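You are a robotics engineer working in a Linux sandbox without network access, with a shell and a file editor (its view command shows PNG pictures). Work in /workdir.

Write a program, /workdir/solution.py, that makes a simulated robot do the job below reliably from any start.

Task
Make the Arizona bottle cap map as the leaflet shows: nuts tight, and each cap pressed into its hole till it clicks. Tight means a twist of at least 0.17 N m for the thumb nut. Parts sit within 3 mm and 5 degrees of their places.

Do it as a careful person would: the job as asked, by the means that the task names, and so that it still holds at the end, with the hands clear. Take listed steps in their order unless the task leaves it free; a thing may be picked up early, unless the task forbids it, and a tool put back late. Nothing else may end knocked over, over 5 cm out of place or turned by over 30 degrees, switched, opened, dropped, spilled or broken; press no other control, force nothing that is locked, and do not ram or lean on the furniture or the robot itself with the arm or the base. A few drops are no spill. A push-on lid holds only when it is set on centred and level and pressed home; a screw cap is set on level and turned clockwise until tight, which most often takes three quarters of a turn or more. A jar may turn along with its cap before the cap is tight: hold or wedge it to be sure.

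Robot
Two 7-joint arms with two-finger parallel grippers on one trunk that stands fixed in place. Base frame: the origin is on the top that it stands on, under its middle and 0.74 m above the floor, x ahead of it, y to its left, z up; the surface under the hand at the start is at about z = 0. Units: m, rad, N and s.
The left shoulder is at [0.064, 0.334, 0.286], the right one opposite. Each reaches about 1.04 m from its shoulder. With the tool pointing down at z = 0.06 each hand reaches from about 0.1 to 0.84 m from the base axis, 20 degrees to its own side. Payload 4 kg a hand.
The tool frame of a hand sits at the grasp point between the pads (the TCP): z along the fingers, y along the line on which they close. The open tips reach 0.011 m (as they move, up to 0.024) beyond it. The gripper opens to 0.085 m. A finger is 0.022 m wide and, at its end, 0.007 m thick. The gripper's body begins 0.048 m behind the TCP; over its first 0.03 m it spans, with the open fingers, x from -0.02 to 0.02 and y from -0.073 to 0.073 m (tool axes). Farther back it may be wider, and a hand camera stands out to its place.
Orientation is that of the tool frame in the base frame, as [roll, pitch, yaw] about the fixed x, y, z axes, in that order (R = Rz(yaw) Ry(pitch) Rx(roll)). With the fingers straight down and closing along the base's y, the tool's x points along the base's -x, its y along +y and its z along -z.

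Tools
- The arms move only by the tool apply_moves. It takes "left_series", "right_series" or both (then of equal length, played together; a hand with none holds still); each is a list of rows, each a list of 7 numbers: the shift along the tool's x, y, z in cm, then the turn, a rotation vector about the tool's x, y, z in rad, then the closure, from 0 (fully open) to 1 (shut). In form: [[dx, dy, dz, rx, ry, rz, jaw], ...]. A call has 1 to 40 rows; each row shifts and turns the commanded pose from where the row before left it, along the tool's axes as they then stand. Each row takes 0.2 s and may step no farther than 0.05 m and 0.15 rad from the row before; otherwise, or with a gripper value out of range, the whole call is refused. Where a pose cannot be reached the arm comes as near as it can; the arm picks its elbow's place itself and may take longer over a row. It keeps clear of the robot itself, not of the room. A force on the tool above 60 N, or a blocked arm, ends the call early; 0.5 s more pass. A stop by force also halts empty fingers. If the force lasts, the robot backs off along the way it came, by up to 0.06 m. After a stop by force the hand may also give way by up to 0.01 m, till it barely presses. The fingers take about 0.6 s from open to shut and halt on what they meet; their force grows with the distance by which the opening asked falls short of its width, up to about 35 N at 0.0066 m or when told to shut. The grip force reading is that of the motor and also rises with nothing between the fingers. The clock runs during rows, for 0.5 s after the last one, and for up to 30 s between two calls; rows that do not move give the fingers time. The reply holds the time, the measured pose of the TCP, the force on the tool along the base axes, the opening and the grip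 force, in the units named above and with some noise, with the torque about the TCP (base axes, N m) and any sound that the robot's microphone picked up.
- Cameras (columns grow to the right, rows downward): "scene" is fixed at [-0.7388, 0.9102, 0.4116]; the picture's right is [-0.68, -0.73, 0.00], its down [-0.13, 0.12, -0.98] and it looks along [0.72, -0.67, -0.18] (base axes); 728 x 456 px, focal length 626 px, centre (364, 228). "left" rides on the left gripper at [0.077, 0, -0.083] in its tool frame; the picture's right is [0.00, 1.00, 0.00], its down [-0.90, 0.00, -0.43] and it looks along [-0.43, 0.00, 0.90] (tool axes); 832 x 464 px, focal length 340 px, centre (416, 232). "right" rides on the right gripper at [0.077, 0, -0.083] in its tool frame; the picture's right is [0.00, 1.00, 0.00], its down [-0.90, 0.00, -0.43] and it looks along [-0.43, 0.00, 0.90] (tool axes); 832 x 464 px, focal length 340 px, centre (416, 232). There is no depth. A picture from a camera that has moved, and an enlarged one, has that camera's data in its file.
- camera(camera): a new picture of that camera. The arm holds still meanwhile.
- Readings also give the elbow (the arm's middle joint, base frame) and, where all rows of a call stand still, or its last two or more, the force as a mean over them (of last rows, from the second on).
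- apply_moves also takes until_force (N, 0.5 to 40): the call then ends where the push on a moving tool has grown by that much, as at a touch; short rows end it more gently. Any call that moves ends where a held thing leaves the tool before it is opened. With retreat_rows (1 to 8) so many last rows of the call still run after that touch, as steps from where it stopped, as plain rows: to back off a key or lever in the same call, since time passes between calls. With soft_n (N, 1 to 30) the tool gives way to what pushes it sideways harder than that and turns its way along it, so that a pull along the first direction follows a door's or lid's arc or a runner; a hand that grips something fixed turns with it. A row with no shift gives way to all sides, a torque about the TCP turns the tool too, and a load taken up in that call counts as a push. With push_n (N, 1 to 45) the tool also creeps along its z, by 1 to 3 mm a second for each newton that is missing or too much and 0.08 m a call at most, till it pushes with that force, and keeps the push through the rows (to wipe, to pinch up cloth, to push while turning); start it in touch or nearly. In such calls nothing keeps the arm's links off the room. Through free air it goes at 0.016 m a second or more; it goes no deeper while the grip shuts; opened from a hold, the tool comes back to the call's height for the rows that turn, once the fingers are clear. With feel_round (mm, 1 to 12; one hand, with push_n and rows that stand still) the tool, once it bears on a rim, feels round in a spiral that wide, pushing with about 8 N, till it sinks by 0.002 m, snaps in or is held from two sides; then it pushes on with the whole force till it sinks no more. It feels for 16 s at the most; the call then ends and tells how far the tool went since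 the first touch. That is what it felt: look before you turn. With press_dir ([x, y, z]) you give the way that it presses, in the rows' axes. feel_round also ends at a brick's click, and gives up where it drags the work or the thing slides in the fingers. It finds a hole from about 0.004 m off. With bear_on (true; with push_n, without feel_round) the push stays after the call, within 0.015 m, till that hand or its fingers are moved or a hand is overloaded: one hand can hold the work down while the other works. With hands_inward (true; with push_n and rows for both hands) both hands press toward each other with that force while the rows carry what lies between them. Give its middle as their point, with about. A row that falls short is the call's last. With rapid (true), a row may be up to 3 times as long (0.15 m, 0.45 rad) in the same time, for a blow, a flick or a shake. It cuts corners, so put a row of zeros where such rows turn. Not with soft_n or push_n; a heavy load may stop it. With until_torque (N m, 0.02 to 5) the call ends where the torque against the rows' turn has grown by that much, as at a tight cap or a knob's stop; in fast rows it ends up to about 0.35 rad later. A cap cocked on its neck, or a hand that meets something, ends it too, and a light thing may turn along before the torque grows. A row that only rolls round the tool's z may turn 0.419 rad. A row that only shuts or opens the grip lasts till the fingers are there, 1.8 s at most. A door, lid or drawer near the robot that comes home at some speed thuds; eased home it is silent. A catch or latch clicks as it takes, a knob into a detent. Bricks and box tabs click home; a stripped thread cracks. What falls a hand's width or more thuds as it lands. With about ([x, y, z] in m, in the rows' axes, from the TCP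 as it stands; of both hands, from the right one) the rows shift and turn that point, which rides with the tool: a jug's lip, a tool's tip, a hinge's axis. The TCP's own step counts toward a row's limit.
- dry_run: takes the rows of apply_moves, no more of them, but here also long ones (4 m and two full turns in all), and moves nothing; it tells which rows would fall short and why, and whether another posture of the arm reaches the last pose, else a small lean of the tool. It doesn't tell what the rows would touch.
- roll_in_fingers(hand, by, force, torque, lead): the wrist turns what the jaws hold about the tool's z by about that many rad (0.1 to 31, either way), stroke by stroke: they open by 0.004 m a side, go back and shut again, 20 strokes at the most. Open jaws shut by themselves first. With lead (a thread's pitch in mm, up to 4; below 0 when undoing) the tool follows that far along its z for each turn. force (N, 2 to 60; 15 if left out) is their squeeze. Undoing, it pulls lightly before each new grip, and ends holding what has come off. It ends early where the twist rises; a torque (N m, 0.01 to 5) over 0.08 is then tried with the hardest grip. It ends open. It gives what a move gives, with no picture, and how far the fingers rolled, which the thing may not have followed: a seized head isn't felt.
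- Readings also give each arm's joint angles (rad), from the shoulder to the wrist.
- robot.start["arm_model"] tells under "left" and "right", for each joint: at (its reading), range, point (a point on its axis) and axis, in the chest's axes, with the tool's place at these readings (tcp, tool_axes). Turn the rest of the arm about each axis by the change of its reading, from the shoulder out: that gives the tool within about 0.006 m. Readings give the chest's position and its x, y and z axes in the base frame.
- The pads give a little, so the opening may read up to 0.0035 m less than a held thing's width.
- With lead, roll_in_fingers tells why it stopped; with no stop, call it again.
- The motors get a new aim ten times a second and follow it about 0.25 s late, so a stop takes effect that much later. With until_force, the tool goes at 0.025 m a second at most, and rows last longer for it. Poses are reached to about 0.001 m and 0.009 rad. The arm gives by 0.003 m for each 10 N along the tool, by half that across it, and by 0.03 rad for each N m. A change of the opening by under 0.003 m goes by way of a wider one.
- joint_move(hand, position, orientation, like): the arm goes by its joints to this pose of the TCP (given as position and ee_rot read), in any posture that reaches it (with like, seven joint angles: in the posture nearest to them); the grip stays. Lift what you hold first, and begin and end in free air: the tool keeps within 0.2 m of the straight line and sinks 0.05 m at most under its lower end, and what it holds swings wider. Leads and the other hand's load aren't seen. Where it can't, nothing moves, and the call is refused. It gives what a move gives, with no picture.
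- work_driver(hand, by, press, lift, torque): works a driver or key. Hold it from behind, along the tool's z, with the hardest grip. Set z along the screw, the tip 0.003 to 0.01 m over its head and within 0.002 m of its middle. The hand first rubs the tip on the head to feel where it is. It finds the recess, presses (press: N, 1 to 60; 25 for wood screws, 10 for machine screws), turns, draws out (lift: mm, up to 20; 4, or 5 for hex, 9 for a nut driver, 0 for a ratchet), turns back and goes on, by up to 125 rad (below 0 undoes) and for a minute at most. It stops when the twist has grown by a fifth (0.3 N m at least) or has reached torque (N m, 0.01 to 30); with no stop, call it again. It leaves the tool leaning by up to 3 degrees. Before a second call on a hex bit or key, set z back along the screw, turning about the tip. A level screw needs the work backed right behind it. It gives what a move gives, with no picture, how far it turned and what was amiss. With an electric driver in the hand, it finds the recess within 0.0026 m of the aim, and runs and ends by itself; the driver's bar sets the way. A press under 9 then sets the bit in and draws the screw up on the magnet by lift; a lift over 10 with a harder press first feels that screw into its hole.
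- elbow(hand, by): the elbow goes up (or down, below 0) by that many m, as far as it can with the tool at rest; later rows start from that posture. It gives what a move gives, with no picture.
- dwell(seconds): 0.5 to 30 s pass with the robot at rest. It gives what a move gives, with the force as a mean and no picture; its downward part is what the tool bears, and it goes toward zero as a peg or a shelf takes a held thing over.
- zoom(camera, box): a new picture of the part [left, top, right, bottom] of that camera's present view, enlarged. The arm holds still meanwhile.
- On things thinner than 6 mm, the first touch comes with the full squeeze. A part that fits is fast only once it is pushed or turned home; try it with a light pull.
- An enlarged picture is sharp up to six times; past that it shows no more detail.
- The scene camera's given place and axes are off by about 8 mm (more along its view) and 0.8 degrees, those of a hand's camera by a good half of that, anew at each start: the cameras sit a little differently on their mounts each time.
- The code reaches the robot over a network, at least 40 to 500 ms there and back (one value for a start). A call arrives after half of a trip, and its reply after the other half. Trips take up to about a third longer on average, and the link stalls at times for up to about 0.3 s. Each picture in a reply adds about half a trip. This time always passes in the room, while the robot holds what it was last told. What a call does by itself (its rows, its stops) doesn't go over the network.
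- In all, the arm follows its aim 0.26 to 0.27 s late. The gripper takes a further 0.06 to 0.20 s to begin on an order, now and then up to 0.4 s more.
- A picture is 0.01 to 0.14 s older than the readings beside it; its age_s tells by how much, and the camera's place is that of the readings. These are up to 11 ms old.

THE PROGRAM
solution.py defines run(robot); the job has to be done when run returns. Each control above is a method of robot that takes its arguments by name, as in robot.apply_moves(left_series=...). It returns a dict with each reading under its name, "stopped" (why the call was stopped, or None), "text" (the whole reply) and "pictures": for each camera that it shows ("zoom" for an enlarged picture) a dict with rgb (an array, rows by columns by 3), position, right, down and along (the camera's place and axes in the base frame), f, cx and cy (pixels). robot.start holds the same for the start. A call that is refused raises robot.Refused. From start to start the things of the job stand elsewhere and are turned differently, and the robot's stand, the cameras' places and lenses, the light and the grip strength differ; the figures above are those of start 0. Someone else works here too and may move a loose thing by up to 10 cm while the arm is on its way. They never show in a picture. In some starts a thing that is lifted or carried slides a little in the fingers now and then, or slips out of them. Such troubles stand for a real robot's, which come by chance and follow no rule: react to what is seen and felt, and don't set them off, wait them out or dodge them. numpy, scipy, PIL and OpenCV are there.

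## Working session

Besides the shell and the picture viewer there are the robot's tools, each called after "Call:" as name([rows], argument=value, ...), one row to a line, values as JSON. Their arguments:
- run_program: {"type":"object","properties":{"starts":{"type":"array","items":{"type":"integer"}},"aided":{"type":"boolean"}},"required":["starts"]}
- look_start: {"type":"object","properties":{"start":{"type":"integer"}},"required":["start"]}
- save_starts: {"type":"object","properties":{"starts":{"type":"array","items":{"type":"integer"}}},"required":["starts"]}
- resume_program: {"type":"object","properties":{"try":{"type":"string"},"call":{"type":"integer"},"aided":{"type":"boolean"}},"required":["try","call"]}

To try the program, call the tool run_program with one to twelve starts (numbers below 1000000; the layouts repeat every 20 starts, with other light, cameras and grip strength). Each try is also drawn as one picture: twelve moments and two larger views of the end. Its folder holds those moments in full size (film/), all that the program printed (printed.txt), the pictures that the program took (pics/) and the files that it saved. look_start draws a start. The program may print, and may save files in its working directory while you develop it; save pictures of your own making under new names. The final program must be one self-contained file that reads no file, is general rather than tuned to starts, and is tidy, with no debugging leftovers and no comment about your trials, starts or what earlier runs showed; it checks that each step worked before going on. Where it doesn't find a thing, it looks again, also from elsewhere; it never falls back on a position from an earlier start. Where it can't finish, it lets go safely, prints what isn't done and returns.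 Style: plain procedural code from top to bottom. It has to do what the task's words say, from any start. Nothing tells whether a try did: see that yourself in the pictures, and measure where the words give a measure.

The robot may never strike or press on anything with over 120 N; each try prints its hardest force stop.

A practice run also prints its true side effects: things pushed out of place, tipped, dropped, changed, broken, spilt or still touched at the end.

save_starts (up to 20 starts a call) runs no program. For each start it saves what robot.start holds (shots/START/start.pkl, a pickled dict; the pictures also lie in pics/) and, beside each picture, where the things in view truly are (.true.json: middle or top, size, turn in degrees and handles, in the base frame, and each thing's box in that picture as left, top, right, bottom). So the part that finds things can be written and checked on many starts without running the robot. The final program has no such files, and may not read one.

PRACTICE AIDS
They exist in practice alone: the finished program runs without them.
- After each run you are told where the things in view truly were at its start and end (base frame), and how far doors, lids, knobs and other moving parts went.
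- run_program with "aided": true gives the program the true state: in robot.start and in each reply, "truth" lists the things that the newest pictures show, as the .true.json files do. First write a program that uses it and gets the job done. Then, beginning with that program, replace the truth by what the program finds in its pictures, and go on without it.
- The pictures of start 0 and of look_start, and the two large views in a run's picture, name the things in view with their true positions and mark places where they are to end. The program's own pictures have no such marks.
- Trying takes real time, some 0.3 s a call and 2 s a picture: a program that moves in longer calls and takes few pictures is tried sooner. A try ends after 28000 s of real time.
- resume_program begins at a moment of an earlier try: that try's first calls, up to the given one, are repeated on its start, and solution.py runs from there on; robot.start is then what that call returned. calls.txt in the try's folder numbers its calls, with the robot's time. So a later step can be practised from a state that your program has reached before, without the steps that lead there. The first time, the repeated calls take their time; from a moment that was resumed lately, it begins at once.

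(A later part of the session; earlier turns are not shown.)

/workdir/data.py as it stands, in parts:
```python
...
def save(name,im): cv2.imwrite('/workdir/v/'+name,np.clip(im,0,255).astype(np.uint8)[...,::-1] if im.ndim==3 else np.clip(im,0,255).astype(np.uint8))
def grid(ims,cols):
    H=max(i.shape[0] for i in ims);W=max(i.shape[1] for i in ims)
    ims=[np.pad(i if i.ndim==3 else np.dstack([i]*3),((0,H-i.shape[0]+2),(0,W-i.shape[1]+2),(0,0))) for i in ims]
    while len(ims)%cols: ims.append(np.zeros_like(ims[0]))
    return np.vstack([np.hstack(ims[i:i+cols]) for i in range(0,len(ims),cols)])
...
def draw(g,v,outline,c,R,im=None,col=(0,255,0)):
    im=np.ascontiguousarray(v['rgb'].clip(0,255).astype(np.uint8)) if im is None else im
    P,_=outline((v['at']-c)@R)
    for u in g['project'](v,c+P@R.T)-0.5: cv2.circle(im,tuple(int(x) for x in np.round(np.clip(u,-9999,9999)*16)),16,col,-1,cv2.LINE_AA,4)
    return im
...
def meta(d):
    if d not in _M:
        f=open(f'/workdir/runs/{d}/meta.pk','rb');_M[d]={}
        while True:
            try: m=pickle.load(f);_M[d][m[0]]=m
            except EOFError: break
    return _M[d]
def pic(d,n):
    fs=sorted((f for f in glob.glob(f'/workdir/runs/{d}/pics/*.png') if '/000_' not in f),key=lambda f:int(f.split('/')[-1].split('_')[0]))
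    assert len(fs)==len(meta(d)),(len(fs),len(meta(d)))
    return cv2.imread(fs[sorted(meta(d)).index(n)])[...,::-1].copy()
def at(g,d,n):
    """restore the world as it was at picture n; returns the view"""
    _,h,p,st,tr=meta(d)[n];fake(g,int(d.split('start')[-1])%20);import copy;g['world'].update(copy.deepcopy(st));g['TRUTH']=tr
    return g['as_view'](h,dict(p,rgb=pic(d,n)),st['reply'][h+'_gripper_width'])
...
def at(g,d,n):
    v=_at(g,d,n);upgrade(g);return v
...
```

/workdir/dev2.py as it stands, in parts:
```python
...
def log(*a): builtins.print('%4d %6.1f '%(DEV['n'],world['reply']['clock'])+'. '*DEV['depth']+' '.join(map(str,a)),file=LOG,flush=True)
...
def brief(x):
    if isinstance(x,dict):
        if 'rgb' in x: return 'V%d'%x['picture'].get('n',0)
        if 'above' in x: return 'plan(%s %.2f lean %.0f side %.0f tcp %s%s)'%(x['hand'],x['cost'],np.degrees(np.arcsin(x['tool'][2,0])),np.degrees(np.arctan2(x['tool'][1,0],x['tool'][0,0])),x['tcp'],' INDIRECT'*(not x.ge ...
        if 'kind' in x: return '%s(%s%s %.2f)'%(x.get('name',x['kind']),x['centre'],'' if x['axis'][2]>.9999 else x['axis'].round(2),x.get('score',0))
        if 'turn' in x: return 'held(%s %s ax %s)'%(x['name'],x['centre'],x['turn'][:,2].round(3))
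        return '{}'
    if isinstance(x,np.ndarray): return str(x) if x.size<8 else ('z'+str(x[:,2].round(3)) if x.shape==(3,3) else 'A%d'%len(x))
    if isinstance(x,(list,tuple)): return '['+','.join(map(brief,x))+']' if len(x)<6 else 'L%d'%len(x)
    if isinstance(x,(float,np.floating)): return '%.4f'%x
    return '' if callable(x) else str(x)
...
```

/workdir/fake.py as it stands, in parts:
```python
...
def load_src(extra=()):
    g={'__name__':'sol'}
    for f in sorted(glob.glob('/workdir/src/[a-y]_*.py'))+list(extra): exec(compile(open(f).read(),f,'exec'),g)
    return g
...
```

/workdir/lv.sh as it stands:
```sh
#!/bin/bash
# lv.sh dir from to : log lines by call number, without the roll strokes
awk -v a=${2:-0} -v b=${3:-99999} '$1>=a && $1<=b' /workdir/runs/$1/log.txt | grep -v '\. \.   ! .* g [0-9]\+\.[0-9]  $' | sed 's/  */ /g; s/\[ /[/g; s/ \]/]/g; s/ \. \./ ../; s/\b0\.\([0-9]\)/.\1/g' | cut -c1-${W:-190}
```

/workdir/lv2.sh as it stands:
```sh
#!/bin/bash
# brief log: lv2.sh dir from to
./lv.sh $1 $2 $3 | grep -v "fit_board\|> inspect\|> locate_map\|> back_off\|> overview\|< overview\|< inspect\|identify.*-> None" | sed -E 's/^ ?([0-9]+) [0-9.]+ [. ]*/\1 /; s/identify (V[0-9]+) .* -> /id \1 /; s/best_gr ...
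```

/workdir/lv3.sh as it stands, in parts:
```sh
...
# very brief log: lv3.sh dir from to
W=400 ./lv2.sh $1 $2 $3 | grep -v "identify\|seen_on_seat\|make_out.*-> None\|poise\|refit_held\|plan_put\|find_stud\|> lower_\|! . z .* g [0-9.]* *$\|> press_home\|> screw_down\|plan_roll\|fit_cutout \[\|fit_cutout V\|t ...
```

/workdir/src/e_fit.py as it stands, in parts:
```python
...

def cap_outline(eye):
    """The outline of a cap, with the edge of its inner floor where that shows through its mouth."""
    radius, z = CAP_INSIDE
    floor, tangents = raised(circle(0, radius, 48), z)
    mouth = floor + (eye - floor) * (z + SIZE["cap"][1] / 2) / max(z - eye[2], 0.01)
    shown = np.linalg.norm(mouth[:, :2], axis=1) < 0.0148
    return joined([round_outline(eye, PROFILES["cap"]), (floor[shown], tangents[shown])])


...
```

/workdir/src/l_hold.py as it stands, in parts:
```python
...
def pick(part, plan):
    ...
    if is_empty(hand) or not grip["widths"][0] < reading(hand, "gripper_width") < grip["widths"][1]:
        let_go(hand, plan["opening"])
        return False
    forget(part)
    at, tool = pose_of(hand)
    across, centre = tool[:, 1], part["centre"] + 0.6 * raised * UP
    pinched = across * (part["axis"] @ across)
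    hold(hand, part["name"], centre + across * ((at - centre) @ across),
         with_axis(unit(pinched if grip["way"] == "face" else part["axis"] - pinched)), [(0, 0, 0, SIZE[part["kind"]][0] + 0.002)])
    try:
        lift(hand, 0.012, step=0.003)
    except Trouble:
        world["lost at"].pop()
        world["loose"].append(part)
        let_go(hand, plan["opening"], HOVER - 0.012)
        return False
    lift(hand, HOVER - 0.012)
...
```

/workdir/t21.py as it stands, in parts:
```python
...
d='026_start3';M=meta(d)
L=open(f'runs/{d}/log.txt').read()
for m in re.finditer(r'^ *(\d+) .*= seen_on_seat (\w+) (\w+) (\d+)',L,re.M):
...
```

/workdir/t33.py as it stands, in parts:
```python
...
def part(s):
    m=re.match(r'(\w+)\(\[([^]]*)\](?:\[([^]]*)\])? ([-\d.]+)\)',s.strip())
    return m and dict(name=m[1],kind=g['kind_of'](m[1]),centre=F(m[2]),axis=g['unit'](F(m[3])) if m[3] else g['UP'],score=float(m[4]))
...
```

Call:
run_program(starts=[1,3,5,6,7,9,11,13], aided=true)

```text
start 1: the program ran to its end; ended at 748 s after 282 calls; force stops 0; side effects: none; picture: runs/040_start1/film.png
truly, at the start (base frame, m): map plaque middle [0.316, 0.11, 0.024], turned -82.0 degrees; plywood state cutout middle [0.307, 0.383, 0.041], turned -95.0 degrees; spacer middle [0.221, -0.129, 0.016], turned -47.0 degrees; spacer middle [0.284, -0.459, 0.006], turned -19.0 degrees; spacer middle [0.543, -0.214, 0.006], turned -102.0 degrees; thumb nut middle [0.155, -0.268, 0.008], turned -40.0 degrees; thumb nut middle [0.177, -0.326, 0.008], turned 89.0 degrees; thumb nut middle [0.507, -0.354, 0.008], turned 16.0 degrees; yellow bottle cap middle [0.429, -0.143, 0.021], turned 0.0 degrees; yellow bottle cap middle [0.365, -0.329, 0.021],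 turned 0.0 degrees; red bottle cap middle [0.429, -0.081, 0.021], turned 0.0 degrees; yellow bottle cap middle [0.429, -0.205, 0.021], turned 0.0 degrees; red bottle cap middle [0.301, -0.205, 0.021], turned 0.0 degrees; red bottle cap middle [0.365, -0.205, 0.021], turned 0.0 degrees; white bottle cap middle [0.301, -0.081, 0.021], turned 0.0 degrees; red bottle cap middle [0.365, -0.267, 0.021], turned 0.0 degrees
truly, at the end (base frame, m): map plaque middle [0.316, 0.11, 0.024], turned -82.0 degrees; plywood state cutout middle [0.307, 0.383, 0.041], turned -95.0 degrees; spacer middle [0.221, -0.129, 0.016], turned -46.0 degrees; spacer middle [0.284, -0.459, 0.006], turned -19.0 degrees; spacer middle [0.543, -0.214, 0.006], turned -102.0 degrees; thumb nut middle [0.155, -0.268, 0.008], turned -40.0 degrees; thumb nut middle [0.177, -0.326, 0.008], turned 89.0 degrees; thumb nut middle [0.507, -0.354, 0.008], turned 16.0 degrees; yellow bottle cap middle [0.429, -0.143, 0.021], turned 0.0 degrees; yellow bottle cap middle [0.37, -0.337, 0.021], turned 86.0 degrees; red bottle cap middle [0.429, -0.081, 0.021], turned 0.0 degrees; yellow bottle cap middle [0.429, -0.205, 0.021], turned 0.0 degrees; red bottle cap middle [0.301, -0.205, 0.021], turned 0.0 degrees; red bottle cap middle [0.365, -0.205, 0.021], turned 0.0 degrees; white bottle cap middle [0.301, -0.081, 0.021], turned 0.0 degrees; red bottle cap middle [0.365, -0.267, 0.021], turned 0.0 degrees
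Not done: spacer 1, spacer 2, spacer 3, cutout 1, nut 1, nut 2, nut 3, yellow 1, yellow 2, red 3, yellow 4, red 5, red 6, white 7, red 8, blue 9, blue 10, blue 11, blue 12, blue 13

start 3: the program ran to its end; ended at 664 s after 287 calls; force stops 0; side effects: none; picture: runs/040_start3/film.png
truly, at the start (base frame, m): map plaque middle [0.331, 0.12, 0.024], turned -97.0 degrees; plywood state cutout middle [0.329, 0.427, 0.041], turned -78.0 degrees; spacer middle [0.516, -0.412, 0.006], turned 23.0 degrees; spacer middle [0.306, -0.188, 0.016], turned -29.0 degrees; spacer middle [0.446, -0.387, 0.006], turned 173.0 degrees; thumb nut middle [0.24, -0.065, 0.008], turned 113.0 degrees; thumb nut middle [0.262, -0.318, 0.018], turned 50.0 degrees; thumb nut middle [0.568, -0.213, 0.008], turned 64.0 degrees; yellow bottle cap middle [0.479, -0.143, 0.021], turned 0.0 degrees; yellow bottle cap middle [0.415, -0.329, 0.021], turned 0.0 degrees; red bottle cap middle [0.479, -0.081, 0.021], turned 0.0 degrees; yellow bottle cap middle [0.479, -0.205, 0.021], turned 0.0 degrees; red bottle cap middle [0.351, -0.205, 0.021], turned 0.0 degrees; red bottle cap middle [0.415, -0.205, 0.021], turned 0.0 degrees; white bottle cap middle [0.351, -0.081, 0.021], turned 0.0 degrees; red bottle cap middle [0.415, -0.267, 0.021], turned 0.0 degrees
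truly, at the end (base frame, m): map plaque middle [0.331, 0.12, 0.024], turned -97.0 degrees; plywood state cutout middle [0.329, 0.427, 0.041], turned -78.0 degrees; spacer middle [0.516, -0.412, 0.006], turned 23.0 degrees; spacer middle [0.306, -0.186, 0.016], turned -29.0 degrees; spacer middle [0.446, -0.387, 0.006], turned 173.0 degrees; thumb nut middle [0.24, -0.065, 0.008], turned 113.0 degrees; thumb nut middle [0.263, -0.317, 0.018], turned 51.0 degrees; thumb nut middle [0.568, -0.213, 0.008], turned 64.0 degrees; yellow bottle cap middle [0.478, -0.14, 0.021], turned 0.0 degrees; yellow bottle cap middle [0.416, -0.326, 0.021], turned -3.0 degrees; red bottle cap middle [0.478, -0.078, 0.021], turned 1.0 degrees; yellow bottle cap middle [0.479, -0.202, 0.021], turned 0.0 degrees; red bottle cap middle [0.351, -0.203, 0.021], turned 1.0 degrees; red bottle cap middle [0.437, -0.302, 0.013], turned 97.0 degrees; white bottle cap middle [0.35, -0.079, 0.021], turned 1.0 degrees; red bottle cap middle [0.235, -0.154, 0.003], turned -93.0 degrees
Not done: spacer 1, spacer 2, spacer 3, cutout 1, nut 1, nut 2, nut 3, yellow 1, yellow 2, red 3, yellow 4, red 5, red 6, white 7, red 8, blue 9, blue 10, blue 11, blue 12, blue 13

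start 5: the program ran to its end; ended at 903 s after 416 calls; force stops 0; side effects: none; picture: runs/040_start5/film.png
truly, at the start (base frame, m): map plaque middle [0.325, 0.113, 0.024], turned -91.0 degrees; plywood state cutout middle [0.329, 0.378, 0.041], turned -85.0 degrees; spacer middle [0.262, -0.401, 0.006], turned -81.0 degrees; spacer middle [0.313, -0.27, 0.016], turned 101.0 degrees; spacer middle [0.586, -0.182, 0.006], turned -130.0 degrees; thumb nut middle [0.253, -0.132, 0.018], turned 137.0 degrees; thumb nut middle [0.153, -0.101, 0.008], turned -142.0 degrees; thumb nut middle [0.522, -0.298, 0.008], turned 142.0 degrees; yellow bottle cap middle [0.429, -0.143, 0.021], turned 0.0 degrees; yellow bottle cap middle [0.365, -0.329, 0.021], turned 0.0 degrees; red bottle cap middle [0.429, -0.081, 0.021], turned 0.0 degrees; yellow bottle cap middle [0.429, -0.205, 0.021], turned 0.0 degrees; red bottle cap middle [0.301, -0.205, 0.021], turned 0.0 degrees; red bottle cap middle [0.365, -0.205, 0.021], turned 0.0 degrees; white bottle cap middle [0.301, -0.081, 0.021], turned 0.0 degrees; red bottle cap middle [0.365, -0.267, 0.021], turned 0.0 degrees
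truly, at the end (base frame, m): map plaque middle [0.325, 0.113, 0.024], turned -91.0 degrees; plywood state cutout middle [0.329, 0.378, 0.041], turned -85.0 degrees; spacer middle [0.262, -0.401, 0.006], turned -81.0 degrees; spacer middle [0.313, -0.269, 0.016], turned 102.0 degrees; spacer middle [0.586, -0.182, 0.006], turned -130.0 degrees; thumb nut middle [0.253, -0.131, 0.018], turned 137.0 degrees; thumb nut middle [0.153, -0.101, 0.008], turned -142.0 degrees; thumb nut middle [0.522, -0.298, 0.008], turned 142.0 degrees; yellow bottle cap middle [0.429, -0.142, 0.021], turned 0.0 degrees; yellow bottle cap middle [0.365, -0.328, 0.021], turned 0.0 degrees; red bottle cap middle [0.429, -0.08, 0.021], turned 0.0 degrees; yellow bottle cap middle [0.428, -0.208, 0.023], turned -77.0 degrees; red bottle cap middle [0.3, -0.204, 0.021], turned 0.0 degrees; red bottle cap middle [0.365, -0.204, 0.021], turned 0.0 degrees; white bottle cap middle [0.3, -0.08, 0.021], turned 0.0 degrees; red bottle cap middle [0.365, -0.266, 0.021], turned 0.0 degrees
hand=hand, position=tcp[0].tolist(), like=posture.tolist(),
                 orientation=Rotation.from_matrix(tool[0]).as_euler("xyz").tolist())
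  File "solution.py", line 369, in call
    reply = world["reply"] = getattr(world["robot"], control)(**arguments)
                             ~~~~~~~~~~~~~~~~~~~~~~~~~~~~~~~~^^^^^^^^^^^^^
  File "solution.py", line 2285, in w
    if world.get('reply',{}).get('clock',0)>DEV.get('cap',1900): raise RuntimeError('dev time cap')
                                                                 ^^^^^^^^^^^^^^^^^^^^^^^^^^^^^^^^^^
RuntimeError: dev time cap

start 6: the program ran to its end; ended at 746 s after 347 calls; force stops 0; side effects: none; picture: runs/040_start6/film.png
truly, at the start (base frame, m): map plaque middle [0.321, 0.018, 0.024], turned -96.0 degrees; plywood state cutout middle [0.377, 0.29, 0.041], turned -98.0 degrees; spacer middle [0.222, -0.451, 0.006], turned 65.0 degrees; spacer middle [0.638, -0.287, 0.006], turned 152.0 degrees; spacer middle [0.233, -0.326, 0.006], turned -31.0 degrees; thumb nut middle [0.207, -0.213, 0.008], turned -164.0 degrees; thumb nut middle [0.402, -0.494, 0.008], turned -75.0 degrees; thumb nut middle [0.573, -0.441, 0.008], turned -119.0 degrees; yellow bottle cap middle [0.479, -0.243, 0.021], turned 0.0 degrees; yellow bottle cap middle [0.415, -0.429, 0.021], turned 0.0 degrees; red bottle cap middle [0.479, -0.181, 0.021], turned 0.0 degrees; yellow bottle cap middle [0.479, -0.305, 0.021], turned 0.0 degrees; red bottle cap middle [0.351, -0.305, 0.021], turned 0.0 degrees; red bottle cap middle [0.415, -0.305, 0.021], turned 0.0 degrees; white bottle cap middle [0.351, -0.181, 0.021], turned 0.0 degrees; red bottle cap middle [0.415, -0.367, 0.021], turned 0.0 degrees
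truly, at the end (base frame, m): map plaque middle [0.321, 0.018, 0.024], turned -96.0 degrees; plywood state cutout middle [0.377, 0.29, 0.041], turned -98.0 degrees; spacer middle [0.222, -0.451, 0.006], turned 65.0 degrees; spacer middle [0.638, -0.287, 0.006], turned 152.0 degrees; spacer middle [0.233, -0.326, 0.006], turned -31.0 degrees; thumb nut middle [0.207, -0.213, 0.008], turned -164.0 degrees; thumb nut middle [0.402, -0.494, 0.008], turned -75.0 degrees; thumb nut middle [0.573, -0.441, 0.008], turned -119.0 degrees; yellow bottle cap middle [0.475, -0.233, 0.021], turned -113.0 degrees; yellow bottle cap middle [0.242, -0.22, 0.003], turned -30.0 degrees; red bottle cap middle [0.272, -0.215, 0.013], turned 145.0 degrees; yellow bottle cap middle [0.479, -0.305, 0.021], turned 0.0 degrees; red bottle cap middle [0.305, -0.308, 0.013], turned -26.0 degrees; red bottle cap middle [0.415, -0.305, 0.021], turned 0.0 degrees; white bottle cap middle [0.351, -0.181, 0.021], turned 0.0 degrees; red bottle cap middle [0.415, -0.367, 0.021], turned 0.0 degrees
Not done: spacer 1, spacer 2, spacer 3, cutout 1, nut 1, nut 2, nut 3, yellow 1, yellow 2, red 3, yellow 4, red 5, red 6, white 7, red 8, blue 9, blue 10, blue 11, blue 12, blue 13

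start 7: the program ran to its end; ended at 901 s after 422 calls; force stops 0; side effects: none; picture: runs/040_start7/film.png
truly, at the start (base frame, m): map plaque middle [0.313, 0.054, 0.024], turned -86.0 degrees; plywood state cutout middle [0.331, 0.321, 0.041], turned -86.0 degrees; spacer middle [0.566, -0.387, 0.006], turned -32.0 degrees; spacer middle [0.301, -0.503, 0.006], turned 165.0 degrees; spacer middle [0.182, -0.402, 0.006], turned -140.0 degrees; thumb nut middle [0.137, -0.134, 0.008], turned 93.0 degrees; thumb nut middle [0.178, -0.192, 0.008], turned 4.0 degrees; thumb nut middle [0.504, -0.229, 0.008], turned 107.0 degrees; yellow bottle cap middle [0.429, -0.193, 0.021], turned 0.0 degrees; yellow bottle cap middle [0.365, -0.379, 0.021], turned 0.0 degrees; red bottle cap middle [0.429, -0.131, 0.021], turned 0.0 degrees; yellow bottle cap middle [0.429, -0.255, 0.021], turned 0.0 degrees; red bottle cap middle [0.301, -0.255, 0.021], turned 0.0 degrees; red bottle cap middle [0.365, -0.255, 0.021], turned 0.0 degrees; white bottle cap middle [0.301, -0.131, 0.021], turned 0.0 degrees; red bottle cap middle [0.365, -0.317, 0.021], turned 0.0 degrees
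truly, at the end (base frame, m): map plaque middle [0.313, 0.054, 0.024], turned -86.0 degrees; plywood state cutout middle [0.331, 0.321, 0.041], turned -86.0 degrees; spacer middle [0.566, -0.387, 0.006], turned -32.0 degrees; spacer middle [0.182, -0.402, 0.006], turned -140.0 degrees; thumb nut middle [0.137, -0.134, 0.008], turned 93.0 degrees; thumb nut middle [0.178, -0.192, 0.008], turned 4.0 degrees; thumb nut middle [0.504, -0.229, 0.008], turned 107.0 degrees; yellow bottle cap middle [0.423, -0.178, 0.021], turned 1.0 degrees; yellow bottle cap middle [0.365, -0.366, 0.021], turned 2.0 degrees; red bottle cap middle [0.421, -0.116, 0.021], turned 2.0 degrees; yellow bottle cap middle [0.425, -0.24, 0.021], turned 2.0 degrees; red bottle cap middle [0.297, -0.244, 0.021], turned 2.0 degrees; red bottle cap middle [0.361, -0.242, 0.021], turned 2.0 degrees; white bottle cap middle [0.293, -0.12, 0.021], turned 2.0 degrees; red bottle cap middle [0.363, -0.304, 0.021], turned 2.0 degrees; blue bottle cap middle [0.358, -0.18, 0.021], turned -1.0 degrees
           ~~~~~~~~^^^^^^^^^^^^^^^^^^^^^^^^^^
  File "solution.py", line 636, in close_up
    return snap(watcher(target) or look_at(target, 0.26), target, width)
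  File "solution.py", line 571, in snap
    picture = world["robot"].zoom(camera=hand, box=box)["pictures"]["zoom"]
              ~~~~~~~~~~~~~~~~~~~^^^^^^^^^^^^^^^^^^^^^^
  File "solution.py", line 2285, in w
    if world.get('reply',{}).get('clock',0)>DEV.get('cap',1900): raise RuntimeError('dev time cap')
                                                                 ^^^^^^^^^^^^^^^^^^^^^^^^^^^^^^^^^^
RuntimeError: dev time cap

start 9: the program ran to its end; ended at 574 s after 258 calls; force stops 0; side effects: none; picture: runs/040_start9/film.png
truly, at the start (base frame, m): map plaque middle [0.283, 0.05, 0.024], turned -90.0 degrees; plywood state cutout middle [0.251, 0.304, 0.041], turned -85.0 degrees; spacer middle [0.089, -0.132, 0.006], turned -178.0 degrees; spacer middle [0.329, -0.48, 0.006], turned 51.0 degrees; spacer middle [0.173, -0.314, 0.016], turned 30.0 degrees; thumb nut middle [0.186, -0.361, 0.018], turned 67.0 degrees; thumb nut middle [0.118, -0.175, 0.008], turned 58.0 degrees; thumb nut middle [0.113, -0.039, 0.008], turned -178.0 degrees; yellow bottle cap middle [0.379, -0.193, 0.021], turned 0.0 degrees; yellow bottle cap middle [0.315, -0.379, 0.021], turned 0.0 degrees; red bottle cap middle [0.379, -0.131, 0.021], turned 0.0 degrees; yellow bottle cap middle [0.379, -0.255, 0.021], turned 0.0 degrees; red bottle cap middle [0.251, -0.255, 0.021], turned 0.0 degrees; red bottle cap middle [0.315, -0.255, 0.021], turned 0.0 degrees; white bottle cap middle [0.251, -0.131, 0.021], turned 0.0 degrees; red bottle cap middle [0.315, -0.317, 0.021], turned 0.0 degrees
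truly, at the end (base frame, m): map plaque middle [0.283, 0.05, 0.024], turned -90.0 degrees; plywood state cutout middle [0.251, 0.304, 0.041], turned -85.0 degrees; spacer middle [0.089, -0.132, 0.006], turned -178.0 degrees; spacer middle [0.329, -0.48, 0.006], turned 51.0 degrees; spacer middle [0.174, -0.31, 0.016], turned 30.0 degrees; thumb nut middle [0.187, -0.357, 0.018], turned 67.0 degrees; thumb nut middle [0.118, -0.175, 0.008], turned 58.0 degrees; thumb nut middle [0.113, -0.039, 0.008], turned -178.0 degrees; yellow bottle cap middle [0.379, -0.19, 0.021], turned 0.0 degrees; yellow bottle cap middle [0.3, -0.392, 0.02], turned 146.0 degrees; red bottle cap middle [0.399, -0.165, 0.013], turned 124.0 degrees; yellow bottle cap middle [0.379, -0.256, 0.023], turned 15.0 degrees; red bottle cap middle [0.252, -0.251, 0.021], turned 0.0 degrees; red bottle cap middle [0.316, -0.251, 0.021], turned 0.0 degrees; white bottle cap middle [0.252, -0.127, 0.021], turned 0.0 degrees; red bottle cap middle [0.316, -0.313, 0.021], turned 0.0 degrees
Not done: spacer 1, spacer 2, spacer 3, cutout 1, nut 1, nut 2, nut 3, yellow 1, yellow 2, red 3, yellow 4, red 5, red 6, white 7, red 8, blue 9, blue 10, blue 11, blue 12, blue 13

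start 11: the program ran to its end; ended at 729 s after 335 calls; force stops 0; side effects: none; picture: runs/040_start11/film.png
truly, at the start (base frame, m): map plaque middle [0.255, 0.121, 0.024], turned 93.0 degrees; plywood state cutout middle [0.378, 0.381, 0.041], turned -89.0 degrees; spacer middle [0.537, -0.147, 0.006], turned 29.0 degrees; spacer middle [0.449, -0.424, 0.006], turned 146.0 degrees; spacer middle [0.238, -0.204, 0.006], turned 157.0 degrees; thumb nut middle [0.555, -0.314, 0.008], turned -127.0 degrees; thumb nut middle [0.23, -0.116, 0.008], turned -37.0 degrees; thumb nut middle [0.539, -0.362, 0.008], turned 71.0 degrees; yellow bottle cap middle [0.479, -0.143, 0.021], turned 0.0 degrees; yellow bottle cap middle [0.415, -0.329, 0.021], turned 0.0 degrees; red bottle cap middle [0.479, -0.081, 0.021], turned 0.0 degrees; yellow bottle cap middle [0.479, -0.205, 0.021], turned 0.0 degrees; red bottle cap middle [0.351, -0.205, 0.021], turned 0.0 degrees; red bottle cap middle [0.415, -0.205, 0.021], turned 0.0 degrees; white bottle cap middle [0.351, -0.081, 0.021], turned 0.0 degrees; red bottle cap middle [0.415, -0.267, 0.021], turned 0.0 degrees
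truly, at the end (base frame, m): map plaque middle [0.255, 0.121, 0.024], turned 93.0 degrees; plywood state cutout middle [0.378, 0.381, 0.041], turned -89.0 degrees; spacer middle [0.537, -0.147, 0.006], turned 29.0 degrees; spacer middle [0.449, -0.424, 0.006], turned 146.0 degrees; spacer middle [0.238, -0.203, 0.006], turned 157.0 degrees; thumb nut middle [0.555, -0.314, 0.008], turned -127.0 degrees; thumb nut middle [0.23, -0.116, 0.008], turned -37.0 degrees; thumb nut middle [0.539, -0.362, 0.008], turned 71.0 degrees; yellow bottle cap middle [0.479, -0.144, 0.021], turned -1.0 degrees; yellow bottle cap middle [0.415, -0.329, 0.021], turned 0.0 degrees; red bottle cap middle [0.47, -0.114, 0.013], turned 145.0 degrees; yellow bottle cap middle [0.479, -0.205, 0.021], turned 0.0 degrees; red bottle cap middle [0.351, -0.205, 0.021], turned 0.0 degrees; red bottle cap middle [0.415, -0.205, 0.021], turned 0.0 degrees; white bottle cap middle [0.309, -0.094, 0.013], turned 90.0 degrees; red bottle cap middle [0.415, -0.267, 0.021], turned 0.0 degrees
Not done: spacer 1, spacer 2, spacer 3, cutout 1, nut 1, nut 2, nut 3, yellow 1, yellow 2, red 3, yellow 4, red 5, red 6, white 7, red 8, blue 9, blue 10, blue 11, blue 12, blue 13

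start 13: the program ran to its end; ended at 578 s after 265 calls; force stops 0; side effects: none; picture: runs/040_start13/film.png
truly, at the start (base frame, m): map plaque middle [0.333, 0.1, 0.024], turned -90.0 degrees; plywood state cutout middle [0.325, 0.357, 0.041], turned -94.0 degrees; spacer middle [0.222, -0.083, 0.016], turned 50.0 degrees; spacer middle [0.068, -0.19, 0.006], turned -32.0 degrees; spacer middle [0.533, -0.172, 0.006], turned 25.0 degrees; thumb nut middle [0.167, 0.044, 0.008], turned 85.0 degrees; thumb nut middle [0.147, -0.038, 0.008], turned 156.0 degrees; thumb nut middle [0.44, -0.404, 0.008], turned 169.0 degrees; yellow bottle cap middle [0.429, -0.143, 0.021], turned 0.0 degrees; yellow bottle cap middle [0.365, -0.329, 0.021], turned 0.0 degrees; red bottle cap middle [0.429, -0.081, 0.021], turned 0.0 degrees; yellow bottle cap middle [0.429, -0.205, 0.021], turned 0.0 degrees; red bottle cap middle [0.301, -0.205, 0.021], turned 0.0 degrees; red bottle cap middle [0.365, -0.205, 0.021], turned 0.0 degrees; white bottle cap middle [0.301, -0.081, 0.021], turned 0.0 degrees; red bottle cap middle [0.365, -0.267, 0.021], turned 0.0 degrees
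truly, at the end (base frame, m): map plaque middle [0.333, 0.1, 0.024], turned -90.0 degrees; plywood state cutout middle [0.325, 0.357, 0.041], turned -94.0 degrees; spacer middle [0.222, -0.083, 0.016], turned 50.0 degrees; spacer middle [0.068, -0.19, 0.006], turned -32.0 degrees; spacer middle [0.533, -0.172, 0.006], turned 25.0 degrees; thumb nut middle [0.167, 0.044, 0.008], turned 85.0 degrees; thumb nut middle [0.147, -0.038, 0.008], turned 156.0 degrees; thumb nut middle [0.44, -0.404, 0.008], turned 169.0 degrees; yellow bottle cap middle [0.348, -0.377, 0.003], turned -121.0 degrees; yellow bottle cap middle [0.365, -0.329, 0.021], turned 0.0 degrees; red bottle cap middle [0.43, -0.301, 0.019], turned -28.0 degrees; yellow bottle cap middle [0.429, -0.205, 0.021], turned 0.0 degrees; red bottle cap middle [0.301, -0.205, 0.021], turned 0.0 degrees; red bottle cap middle [0.365, -0.205, 0.021], turned 0.0 degrees; white bottle cap middle [0.301, -0.081, 0.021], turned 0.0 degrees; red bottle cap middle [0.364, -0.266, 0.021], turned 0.0 degrees
Not done: spacer 1, spacer 2, spacer 3, cutout 1, nut 1, nut 2, nut 3, yellow 1, yellow 2, red 3, yellow 4, red 5, red 6, white 7, red 8, blue 9, blue 10, blue 11, blue 12, blue 13
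```

```bash
cd /workdir; for s in 1 3 5 6 7 9 11 13; do echo "== $s"; grep -E "DROP|WIPED|SQUEEZE|make_out.*-> [a-z]|go_above_any|pick .*False|TROUBLE|best_grip|draw_clear" runs/040_start$s/log.txt | awk '$1>62' | sed -E 's/^ *([0-9]+) +[0-9.]+ [. ]*/\1 /; s/= make_out.*-> /see /; s/= best_grip.*-> plan\(/grip /; s/= go_above_any +-> plan\(/down /; s/ side -?[0-9]+ tcp \[[^]]*\]//; s/= pick.*/MISS/; s/DROP.*/DROP/; s/0\././g; s/  +/ /g; s/\[-. -. -1.\]/DOWN/; s/SQUEEZE/sq/; s/INDIRECT/I/; s/stopped.*/STOP/; s/([.][0-9]{3})[0-9]/\1/g' | grep -v "down.*lean 72" | tr '\n' '|' | sed 's/|\([0-9]* DROP\)/\n\1/g' | cut -c1-700; echo; done
```

```text
== 1
66 DROP|70 see yellow([.232 .006 .024]DOWN .50) |70 grip left 6.11 lean -40 I side) |89 sq .027|92 down left 4.70 lean 58 tilt 83 WIPE) |108 WIPED short .001 [1.8, -1.7, -.1] .030 11.8 None|116 see yellow([ .370 -.336 .023][ .34 -.46 .82] .45) 
133 DROP|137 see blue([ .218 -.250 .013]DOWN .50) |137 grip left 6.33 lean -40 I side) |155 sq .030|158 down left 4.15 lean 44 tilt 96 WIPE) |165 WIPED short .000 [.0, .5, .5] .029 .0 None|184 see blue([ .403 -.36 .011][-.01 .64 -.77] .29) |184 grip right 7.50 lean 0 I side) |232 see blue([ .404 -.359 .009][ . .61 -.79] .30) |232 grip right 7.93 lean 8 I side) |240 sq .030|243 down right 4.23 lean 44 tilt 107 WIPE) |254 WIPED short .001 [.4, -.8, 1.2] .030 .1 None|281 see blue([ .408 -.36 .010][-.01 .64 -.76] .32) |

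== 3
73 DROP|83 see red([ .234 -.154 .003] .47) 
95 DROP|126 see blue([ .237 -.123 .003]DOWN .50) |126 grip right 7.32 lean -30 I side) |135 TROUBLE the blue slipped out of the right hand|137 see blue([ .214 -.108 .003]DOWN .40) 
148 DROP|152 see red([ .301 -.115 .013]DOWN .44) |152 grip left 6.26 lean -40 I side) |162 sq .030|165 down left 3.72 lean 52 tilt 87 WIPE) |172 WIPED short .001 [.4, .0, -.7] .030 .0 None|178 see red([ .436 -.303 .013]DOWN .55) |178 grip left 6.42 lean -40 I side) |188 sq .030|191 down left 3.45 lean 52 tilt 88 WIPE) |201 WIPED short .000 [.3, -.3, -.2] .029 .0 None|207 see red([ .435 -.305 .013]DOWN .54) 
219 DROP|224 see blue([ .321 -.267 .013]DOWN .45) |224 grip right 6.24 lean -40 I side) |236 sq .027|238 down right 3.60 lean 52 tilt 88 WIPE) |248 WIPED short .000 [.4, -2.7, .0] .031 15.7 None|255 see blue([ .477 -.273 .021][-.04 -.55 .83] .43) |255 grip left 6.31 lean -40 I side) |268 sq .027|271 down left 3.87 lean 44 tilt 97 WIPE) |278 WIPED short .000 [1.9, .3, .7] .030 13.0 None|285 see blue([ .418 -.084 .021] .42) |

== 5
65 MISS
79 DROP|104 see blue([ .287 -.131 .021][ .53 -.63 -.56] .32) |104 grip right 4.82 lean -40 I side) |117 sq .027|119 down right 2.11 lean 44 tilt 45 WIPE) |126 WIPED short .000 [-.7, -1.3, .1] .031 8.4 None|131 see blue([ .429 -.267 .021] .45) 
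147 DROP
263 DROP|267 see yellow([ .242 -.242 .013]DOWN .45) |345 grip right 6.26 lean -40 I side) |364 sq .027|366 down right 3.90 lean 44 tilt 97 WIPE) |373 WIPED short .001 [.3, -1.5, -.3] .031 8.0 None|379 see yellow([ .428 -.208 .021] .35) |

== 6
70 DROP|76 see yellow([ .251 -.266 .008][ .54 . -.84] .35) |76 grip right 5.21 lean -40 I side) |85 sq .027|89 down right 2.56 lean 52 tilt 53 WIPE) |95 WIPED short .000 [.0, -.9, .1] .029 6.0 None|103 see yellow([ .475 -.233 .021][-.2 .54 .82] .42) 
118 DROP|129 see red([ .272 -.215 .013] .43) |145 MISS|163 TROUBLE the red slipped out of the right hand|165 see red([ .304 -.307 .013] .59) 
181 DROP|187 see blue([ .220 -.198 .011 ][-.53 -.6 -.6 ] .29) |187 grip left 4.95 lean -8 I side) |202 sq .030|205 down left 2.96 lean 58 tilt 66 WIPE) |212 WIPED short .002 [.9, .1, .8] .031 3.2 None|219 see blue([ .354 -.308 .023][ .27 -.24 .93] .38) |233 TROUBLE the yellow slipped out of the right hand|236 see yellow([ .242 -.219 .003]DOWN .49) 
251 DROP|

== 7
73 DROP|77 see blue([ .265 -.200 .013]DOWN .35) |77 grip left 6.31 lean -40 I side) |94 sq .030|97 down left 3.76 lean 44 tilt 97 WIPE) |110 WIPED short .001 [1.2, .3, .4] .03 .1 None|116 see blue([ .385 -.168 .013]DOWN .47) |116 grip left 6.36 lean -30 I side) |131 sq .027|134 down left 3.85 lean 44 tilt 107 WIPE) |146 WIPED short .000 [1.3, -1.8, .9] .030 9.4 None|152 see blue([ .373 -.145 .013]DOWN .50) |191 see red([ .361 -.305 .021] .60) |192 see yellow([ .424 -.241 .021] .41) |193 see yellow([ .423 -.175 .013] .39) |194 see blue([ .428 -.365 .021] .45) |195 see blue([ .358 -.179 .016] .57) |196 see blue([ .293 -.181 .017] .63) |200 see white([ .290 -.121 .021] .65) 
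227 DROP|231 see yellow([ .232 -.229 .014]DOWN .40) |234 see blue([ .425 -.303 .021] .44) |311 grip right 6.23 lean -40 I side) |330 sq .030|332 down right 3.70 lean 44 tilt 96 WIPE) |343 WIPED short .000 [-.1, .7, .3] .029 .1 None|349 see blue([ .384 -.162 .013]DOWN .52) |

== 9
68 DROP|72 see yellow([ .403 -.244 .013]DOWN .40) |72 grip left 6.49 lean -30 I side) |87 sq .030|90 down left 3.85 lean 44 tilt 106 WIPE) |96 WIPED short .000 [-.7, .3, -.2] .030 .1 None|101 see yellow([ .366 -.289 .013]DOWN .54) |101 grip right 6.35 lean -40 I side) |111 sq .027|113 down right 4.06 lean 52 tilt 89 WIPE) |119 WIPED short .000 [-.3, -1.4, -.2] .031 1.6 None|126 see yellow([ .377 -.259 .021] .39) 
139 DROP|145 see yellow([ .267 -.205 .021 ][-.43 .59 -.69] .28) |145 grip right 4.90 lean -40 I side) |154 sq .030|158 down right 3.27 lean 44 tilt 52 WIPE) |165 WIPED short .000 [-.9, -.6, -.1] .03 .0 None|172 see yellow([ .299 -.395 .020][-.28 -.43 .86] .45) 
190 DROP|195 see red([ .389 -.162 .013]DOWN .56) |195 grip left 6.58 lean -30 I side) |205 sq .030|208 down left 3.87 lean 44 tilt 105 WIPE) |223 WIPED short .001 [-.6, .1, .1] .030 .0 None|228 see red([ .396 -.164 .013]DOWN .55) |228 grip left 6.47 lean -30 I side) |237 sq .030|240 down left 3.95 lean 44 tilt 108 WIPE) |246 WIPED short .001 [.2, -.5, .2] .030 .0 None|251 see red([ .398 -.166 .013]DOWN .55) |

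== 11
79 DROP|88 see red([ .261 -.211 .013]DOWN .44) |88 grip right 6.26 lean -40 I side) |101 sq .030|103 down right 3.95 lean 44 tilt 97 WIPE) |115 WIPED short .001 [.3, -.4, .1] .031 .1 None|120 see red([ .492 -.115 .013]DOWN .57) |120 grip left 6.45 lean -30 I side) |131 sq .030|133 TROUBLE the red slipped out of the left hand|135 see red([ .470 -.113 .013]DOWN .41) 
149 DROP|153 see white([ .303 -.261 .013]DOWN .36) |153 grip left 6.46 lean -40 I side) |165 sq .030|168 down left 3.84 lean 44 tilt 96 WIPE) |181 WIPED short .001 [.1, .3, .5] .030 .0 None|186 see white([ .309 -.094 .013]DOWN .51) |186 grip left 6.41 lean -40 I side) |206 sq .030|209 down left 3.59 lean 44 tilt 96 WIPE) |223 WIPED short .000 [.1, .9, -.6] .031 .0 None|230 see white([ .308 -.094 .013]DOWN .40) 
247 DROP|256 see blue([ .209 -.136 .003]DOWN .49) |256 grip right 6.23 lean -40 I side) |267 sq .030|271 down right 3.77 lean 52 tilt 88 WIPE) |284 WIPED short .000 [.1, .1, -.2] .030 .2 None|290 see blue([ .366 -.119 .013]DOWN .43) |290 grip left 6.21 lean -40 I side) |300 sq .030|303 down left 3.57 lean 44 tilt 96 WIPE) |325 WIPED short .000 [.4, -.6, .7] .030 .0 None|333 see blue([ .322 -.077 .017][-.26 -.32 -.91] .34) |

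== 13
72 DROP|76 see blue([ .221 -.256 .013]DOWN .53) |76 grip left 6.32 lean -40 I side) |89 MISS|89 grip left 7.47 lean -40 I side) |94 see blue([ .234 -.232 .013]DOWN .55) |94 grip right 7.58 lean -40 I side) |114 MISS|114 grip right 8.64 lean -40 I side) |119 see blue([ .234 -.244 .013]DOWN .45) |119 grip right 8.73 lean -40 I side) |130 sq .027|134 down right 3.86 lean 52 tilt 88 WIPE) |150 WIPED short .008 [-.3, .2, .6] .027 .1 STOP|156 see blue([ .322 -.168 .013] .58) |171 MISS|187 TROUBLE the blue slipped out of the left hand|194 see blue([ .433 -.320 .021][.29 .47 .83] .52) 
207 DROP|211 see red([ .392 -.250 .013]DOWN .42) |211 grip right 6.44 lean -30 I side) |225 sq .030|227 down right 3.97 lean 44 tilt 107 WIPE) |233 WIPED short .001 [-.1, .3, .8] .030 .0 None|241 see red([ .430 -.3 .018][-.27 -.45 -.85] .28) |241 grip right inf lean 0 I side) |241 > draw_clear red([ .430 -.3 .018][-.27 -.45 -.85] .28)|241 TROUBLE no hand can get above [ .43 -.3 .03]|244 see red([ .430 -.3 .019 ][-.25 -.45 -.86] .29) |258 TROUBLE the yellow slipped out of the left hand|263 see yellow([ .347 -.376 .003]DOWN .52) |
```

```bash
cd /workdir; cat > /tmp/d4.py <<'E'
from t33 import *
ims=[]
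for s,n in((1,108),(3,248),(3,278),(7,146),(9,119),(13,150)):
    d=f'040_start{s}';ns=sorted(meta(d));a=[k for k in ns if k<n][-1];b=[k for k in ns if k>n][0]
    for k in(a,b):
        im=cv2.resize(pic(d,k),None,fx=.42,fy=.42,interpolation=cv2.INTER_AREA);cv2.putText(im,f'{s}/{k}',(3,14),0,.5,(0,255,0));ims.append(im)
save('a.png',grid(ims,4))
E
./py /tmp/d4.py; for a in "5 140 160" "6 245 262" "3 95 104" "5 267 275"; do set -- $a; echo "== $1"; W=160 ./lv2.sh 040_start$1 $2 $3 | grep -v "make_out.*None" | cut -c1-150; done; grep -c . runs/040_start5/log.txt; grep -E "TROUBLE|PRINT" runs/040_start{5,6}/log.txt | cut -c1-140
```

```text
== 5
142 ! l z .0383 F [-.3, .5, .4] w .0304 g 6.0 
144 pick True 
146 go_above_any -> plan(left .43 lean 72 side 0 [.3058 -.2005 .0572]) 
147 DROP [.3058 -.2005 .0572]
152 identify [V152] [.3238 -.2005 .016] .0450 [blue] None -> blue([.3183 -.206 .0225][-.8 .25 -.54] .31) 
154 identify [V152,V154] [.3183 -.206 .0225] .0180 [blue] -> blue([.3179 -.2065 .0221][-.82 .24 -.52] .27) 
== 6
246 ! r z .0386 F [.3, .0, .2] w .0316 g 9.3 
248 pick True 
250 go_above_any -> plan(right .55 lean 72 side -135 [.2153 -.216 .0571]) 
251 DROP [.2153 -.216 .0571]
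== 3
95 DROP [.2152 -.1868 .0575]
== 5
267 identify [V267] [.242 -.2577 .016] .0450 [yellow,blue] None -> yellow([.2427 -.2429 .0131][-0. -0. -1.] .45) 
267 make_out V267 [.242 -.2577 .016] .0450 [yellow,blue] -> yellow([.2427 -.2429 .0131][-0. -0. -1.] .45) 
391
runs/040_start6/log.txt: 163  358.8 TROUBLE the red slipped out of the right hand
runs/040_start6/log.txt: 233  500.0 TROUBLE the yellow slipped out of the right hand
runs/040_start6/log.txt: 347  746.0 PRINT Not done: spacer 1, spacer 2, spacer 3, cutout 1, nut 1, nut 2, nut 3, yellow 1, yellow 2, red 3, 
```

View /workdir/v/a.png

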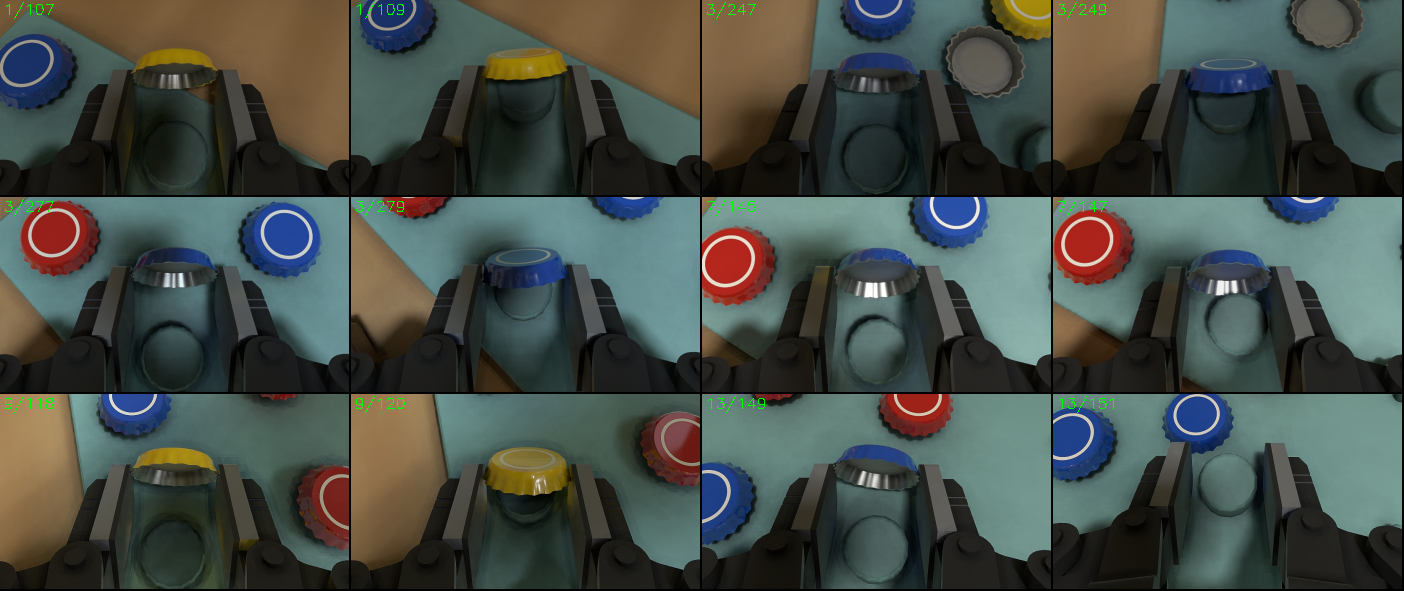

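```bash
cd /workdir; cat > /tmp/d5.py <<'E'
from t33 import *
import t33;g=t33.g=load_src()
ims=[]
for s,n in((5,154),(1,184),(13,241),(9,145),(6,187),(5,104)):
    d=f'040_start{s}'
    l=[l for l in open(f'runs/{d}/log.txt') if re.search(r'identify \[V\d+,V%d\]'%n,l)][0];p=part(l.split(' -> ')[1]);ns=[int(x) for x in re.findall(r'V(\d+)',l)]
    for k in ns:
        v=at(g,d,k);im=draw(g,v,g['cap_outline'],p['centre'],g['with_axis'](p['axis']));u=g['project'](v,p['centre']).astype(int);r=int(.024*v['f']/np.linalg.norm(v['at']-p['centre']))
        im=np.pad(im,((r,r),(r,r),(0,0)))[u[1]:u[1]+2*r,u[0]:u[0]+2*r];im=cv2.resize(im,(300,300));cv2.putText(im,f"{s}/{k} {g['fit_part']([v],p)['score']:.2f}",(3,14),0,.5,(0,255,0));ims.append(im)
save('a.png',grid(ims,4))
E
./py /tmp/d5.py;  W=160 ./lv2.sh 040_start6 251 350 | grep  "identify" | cut -c1-150 | head
```

```text
284 identify [V284] [.2024 -.1089 .006] .0450 [blue] None -> blue([.2458 -.1019 .0157][.15 .95 .29] .37) 
313 identify [V313] [.21 .112 .029] .0150 [blue] None -> blue([.1929 .1081 .0338][-.94 .14 -.31] .25) 
```

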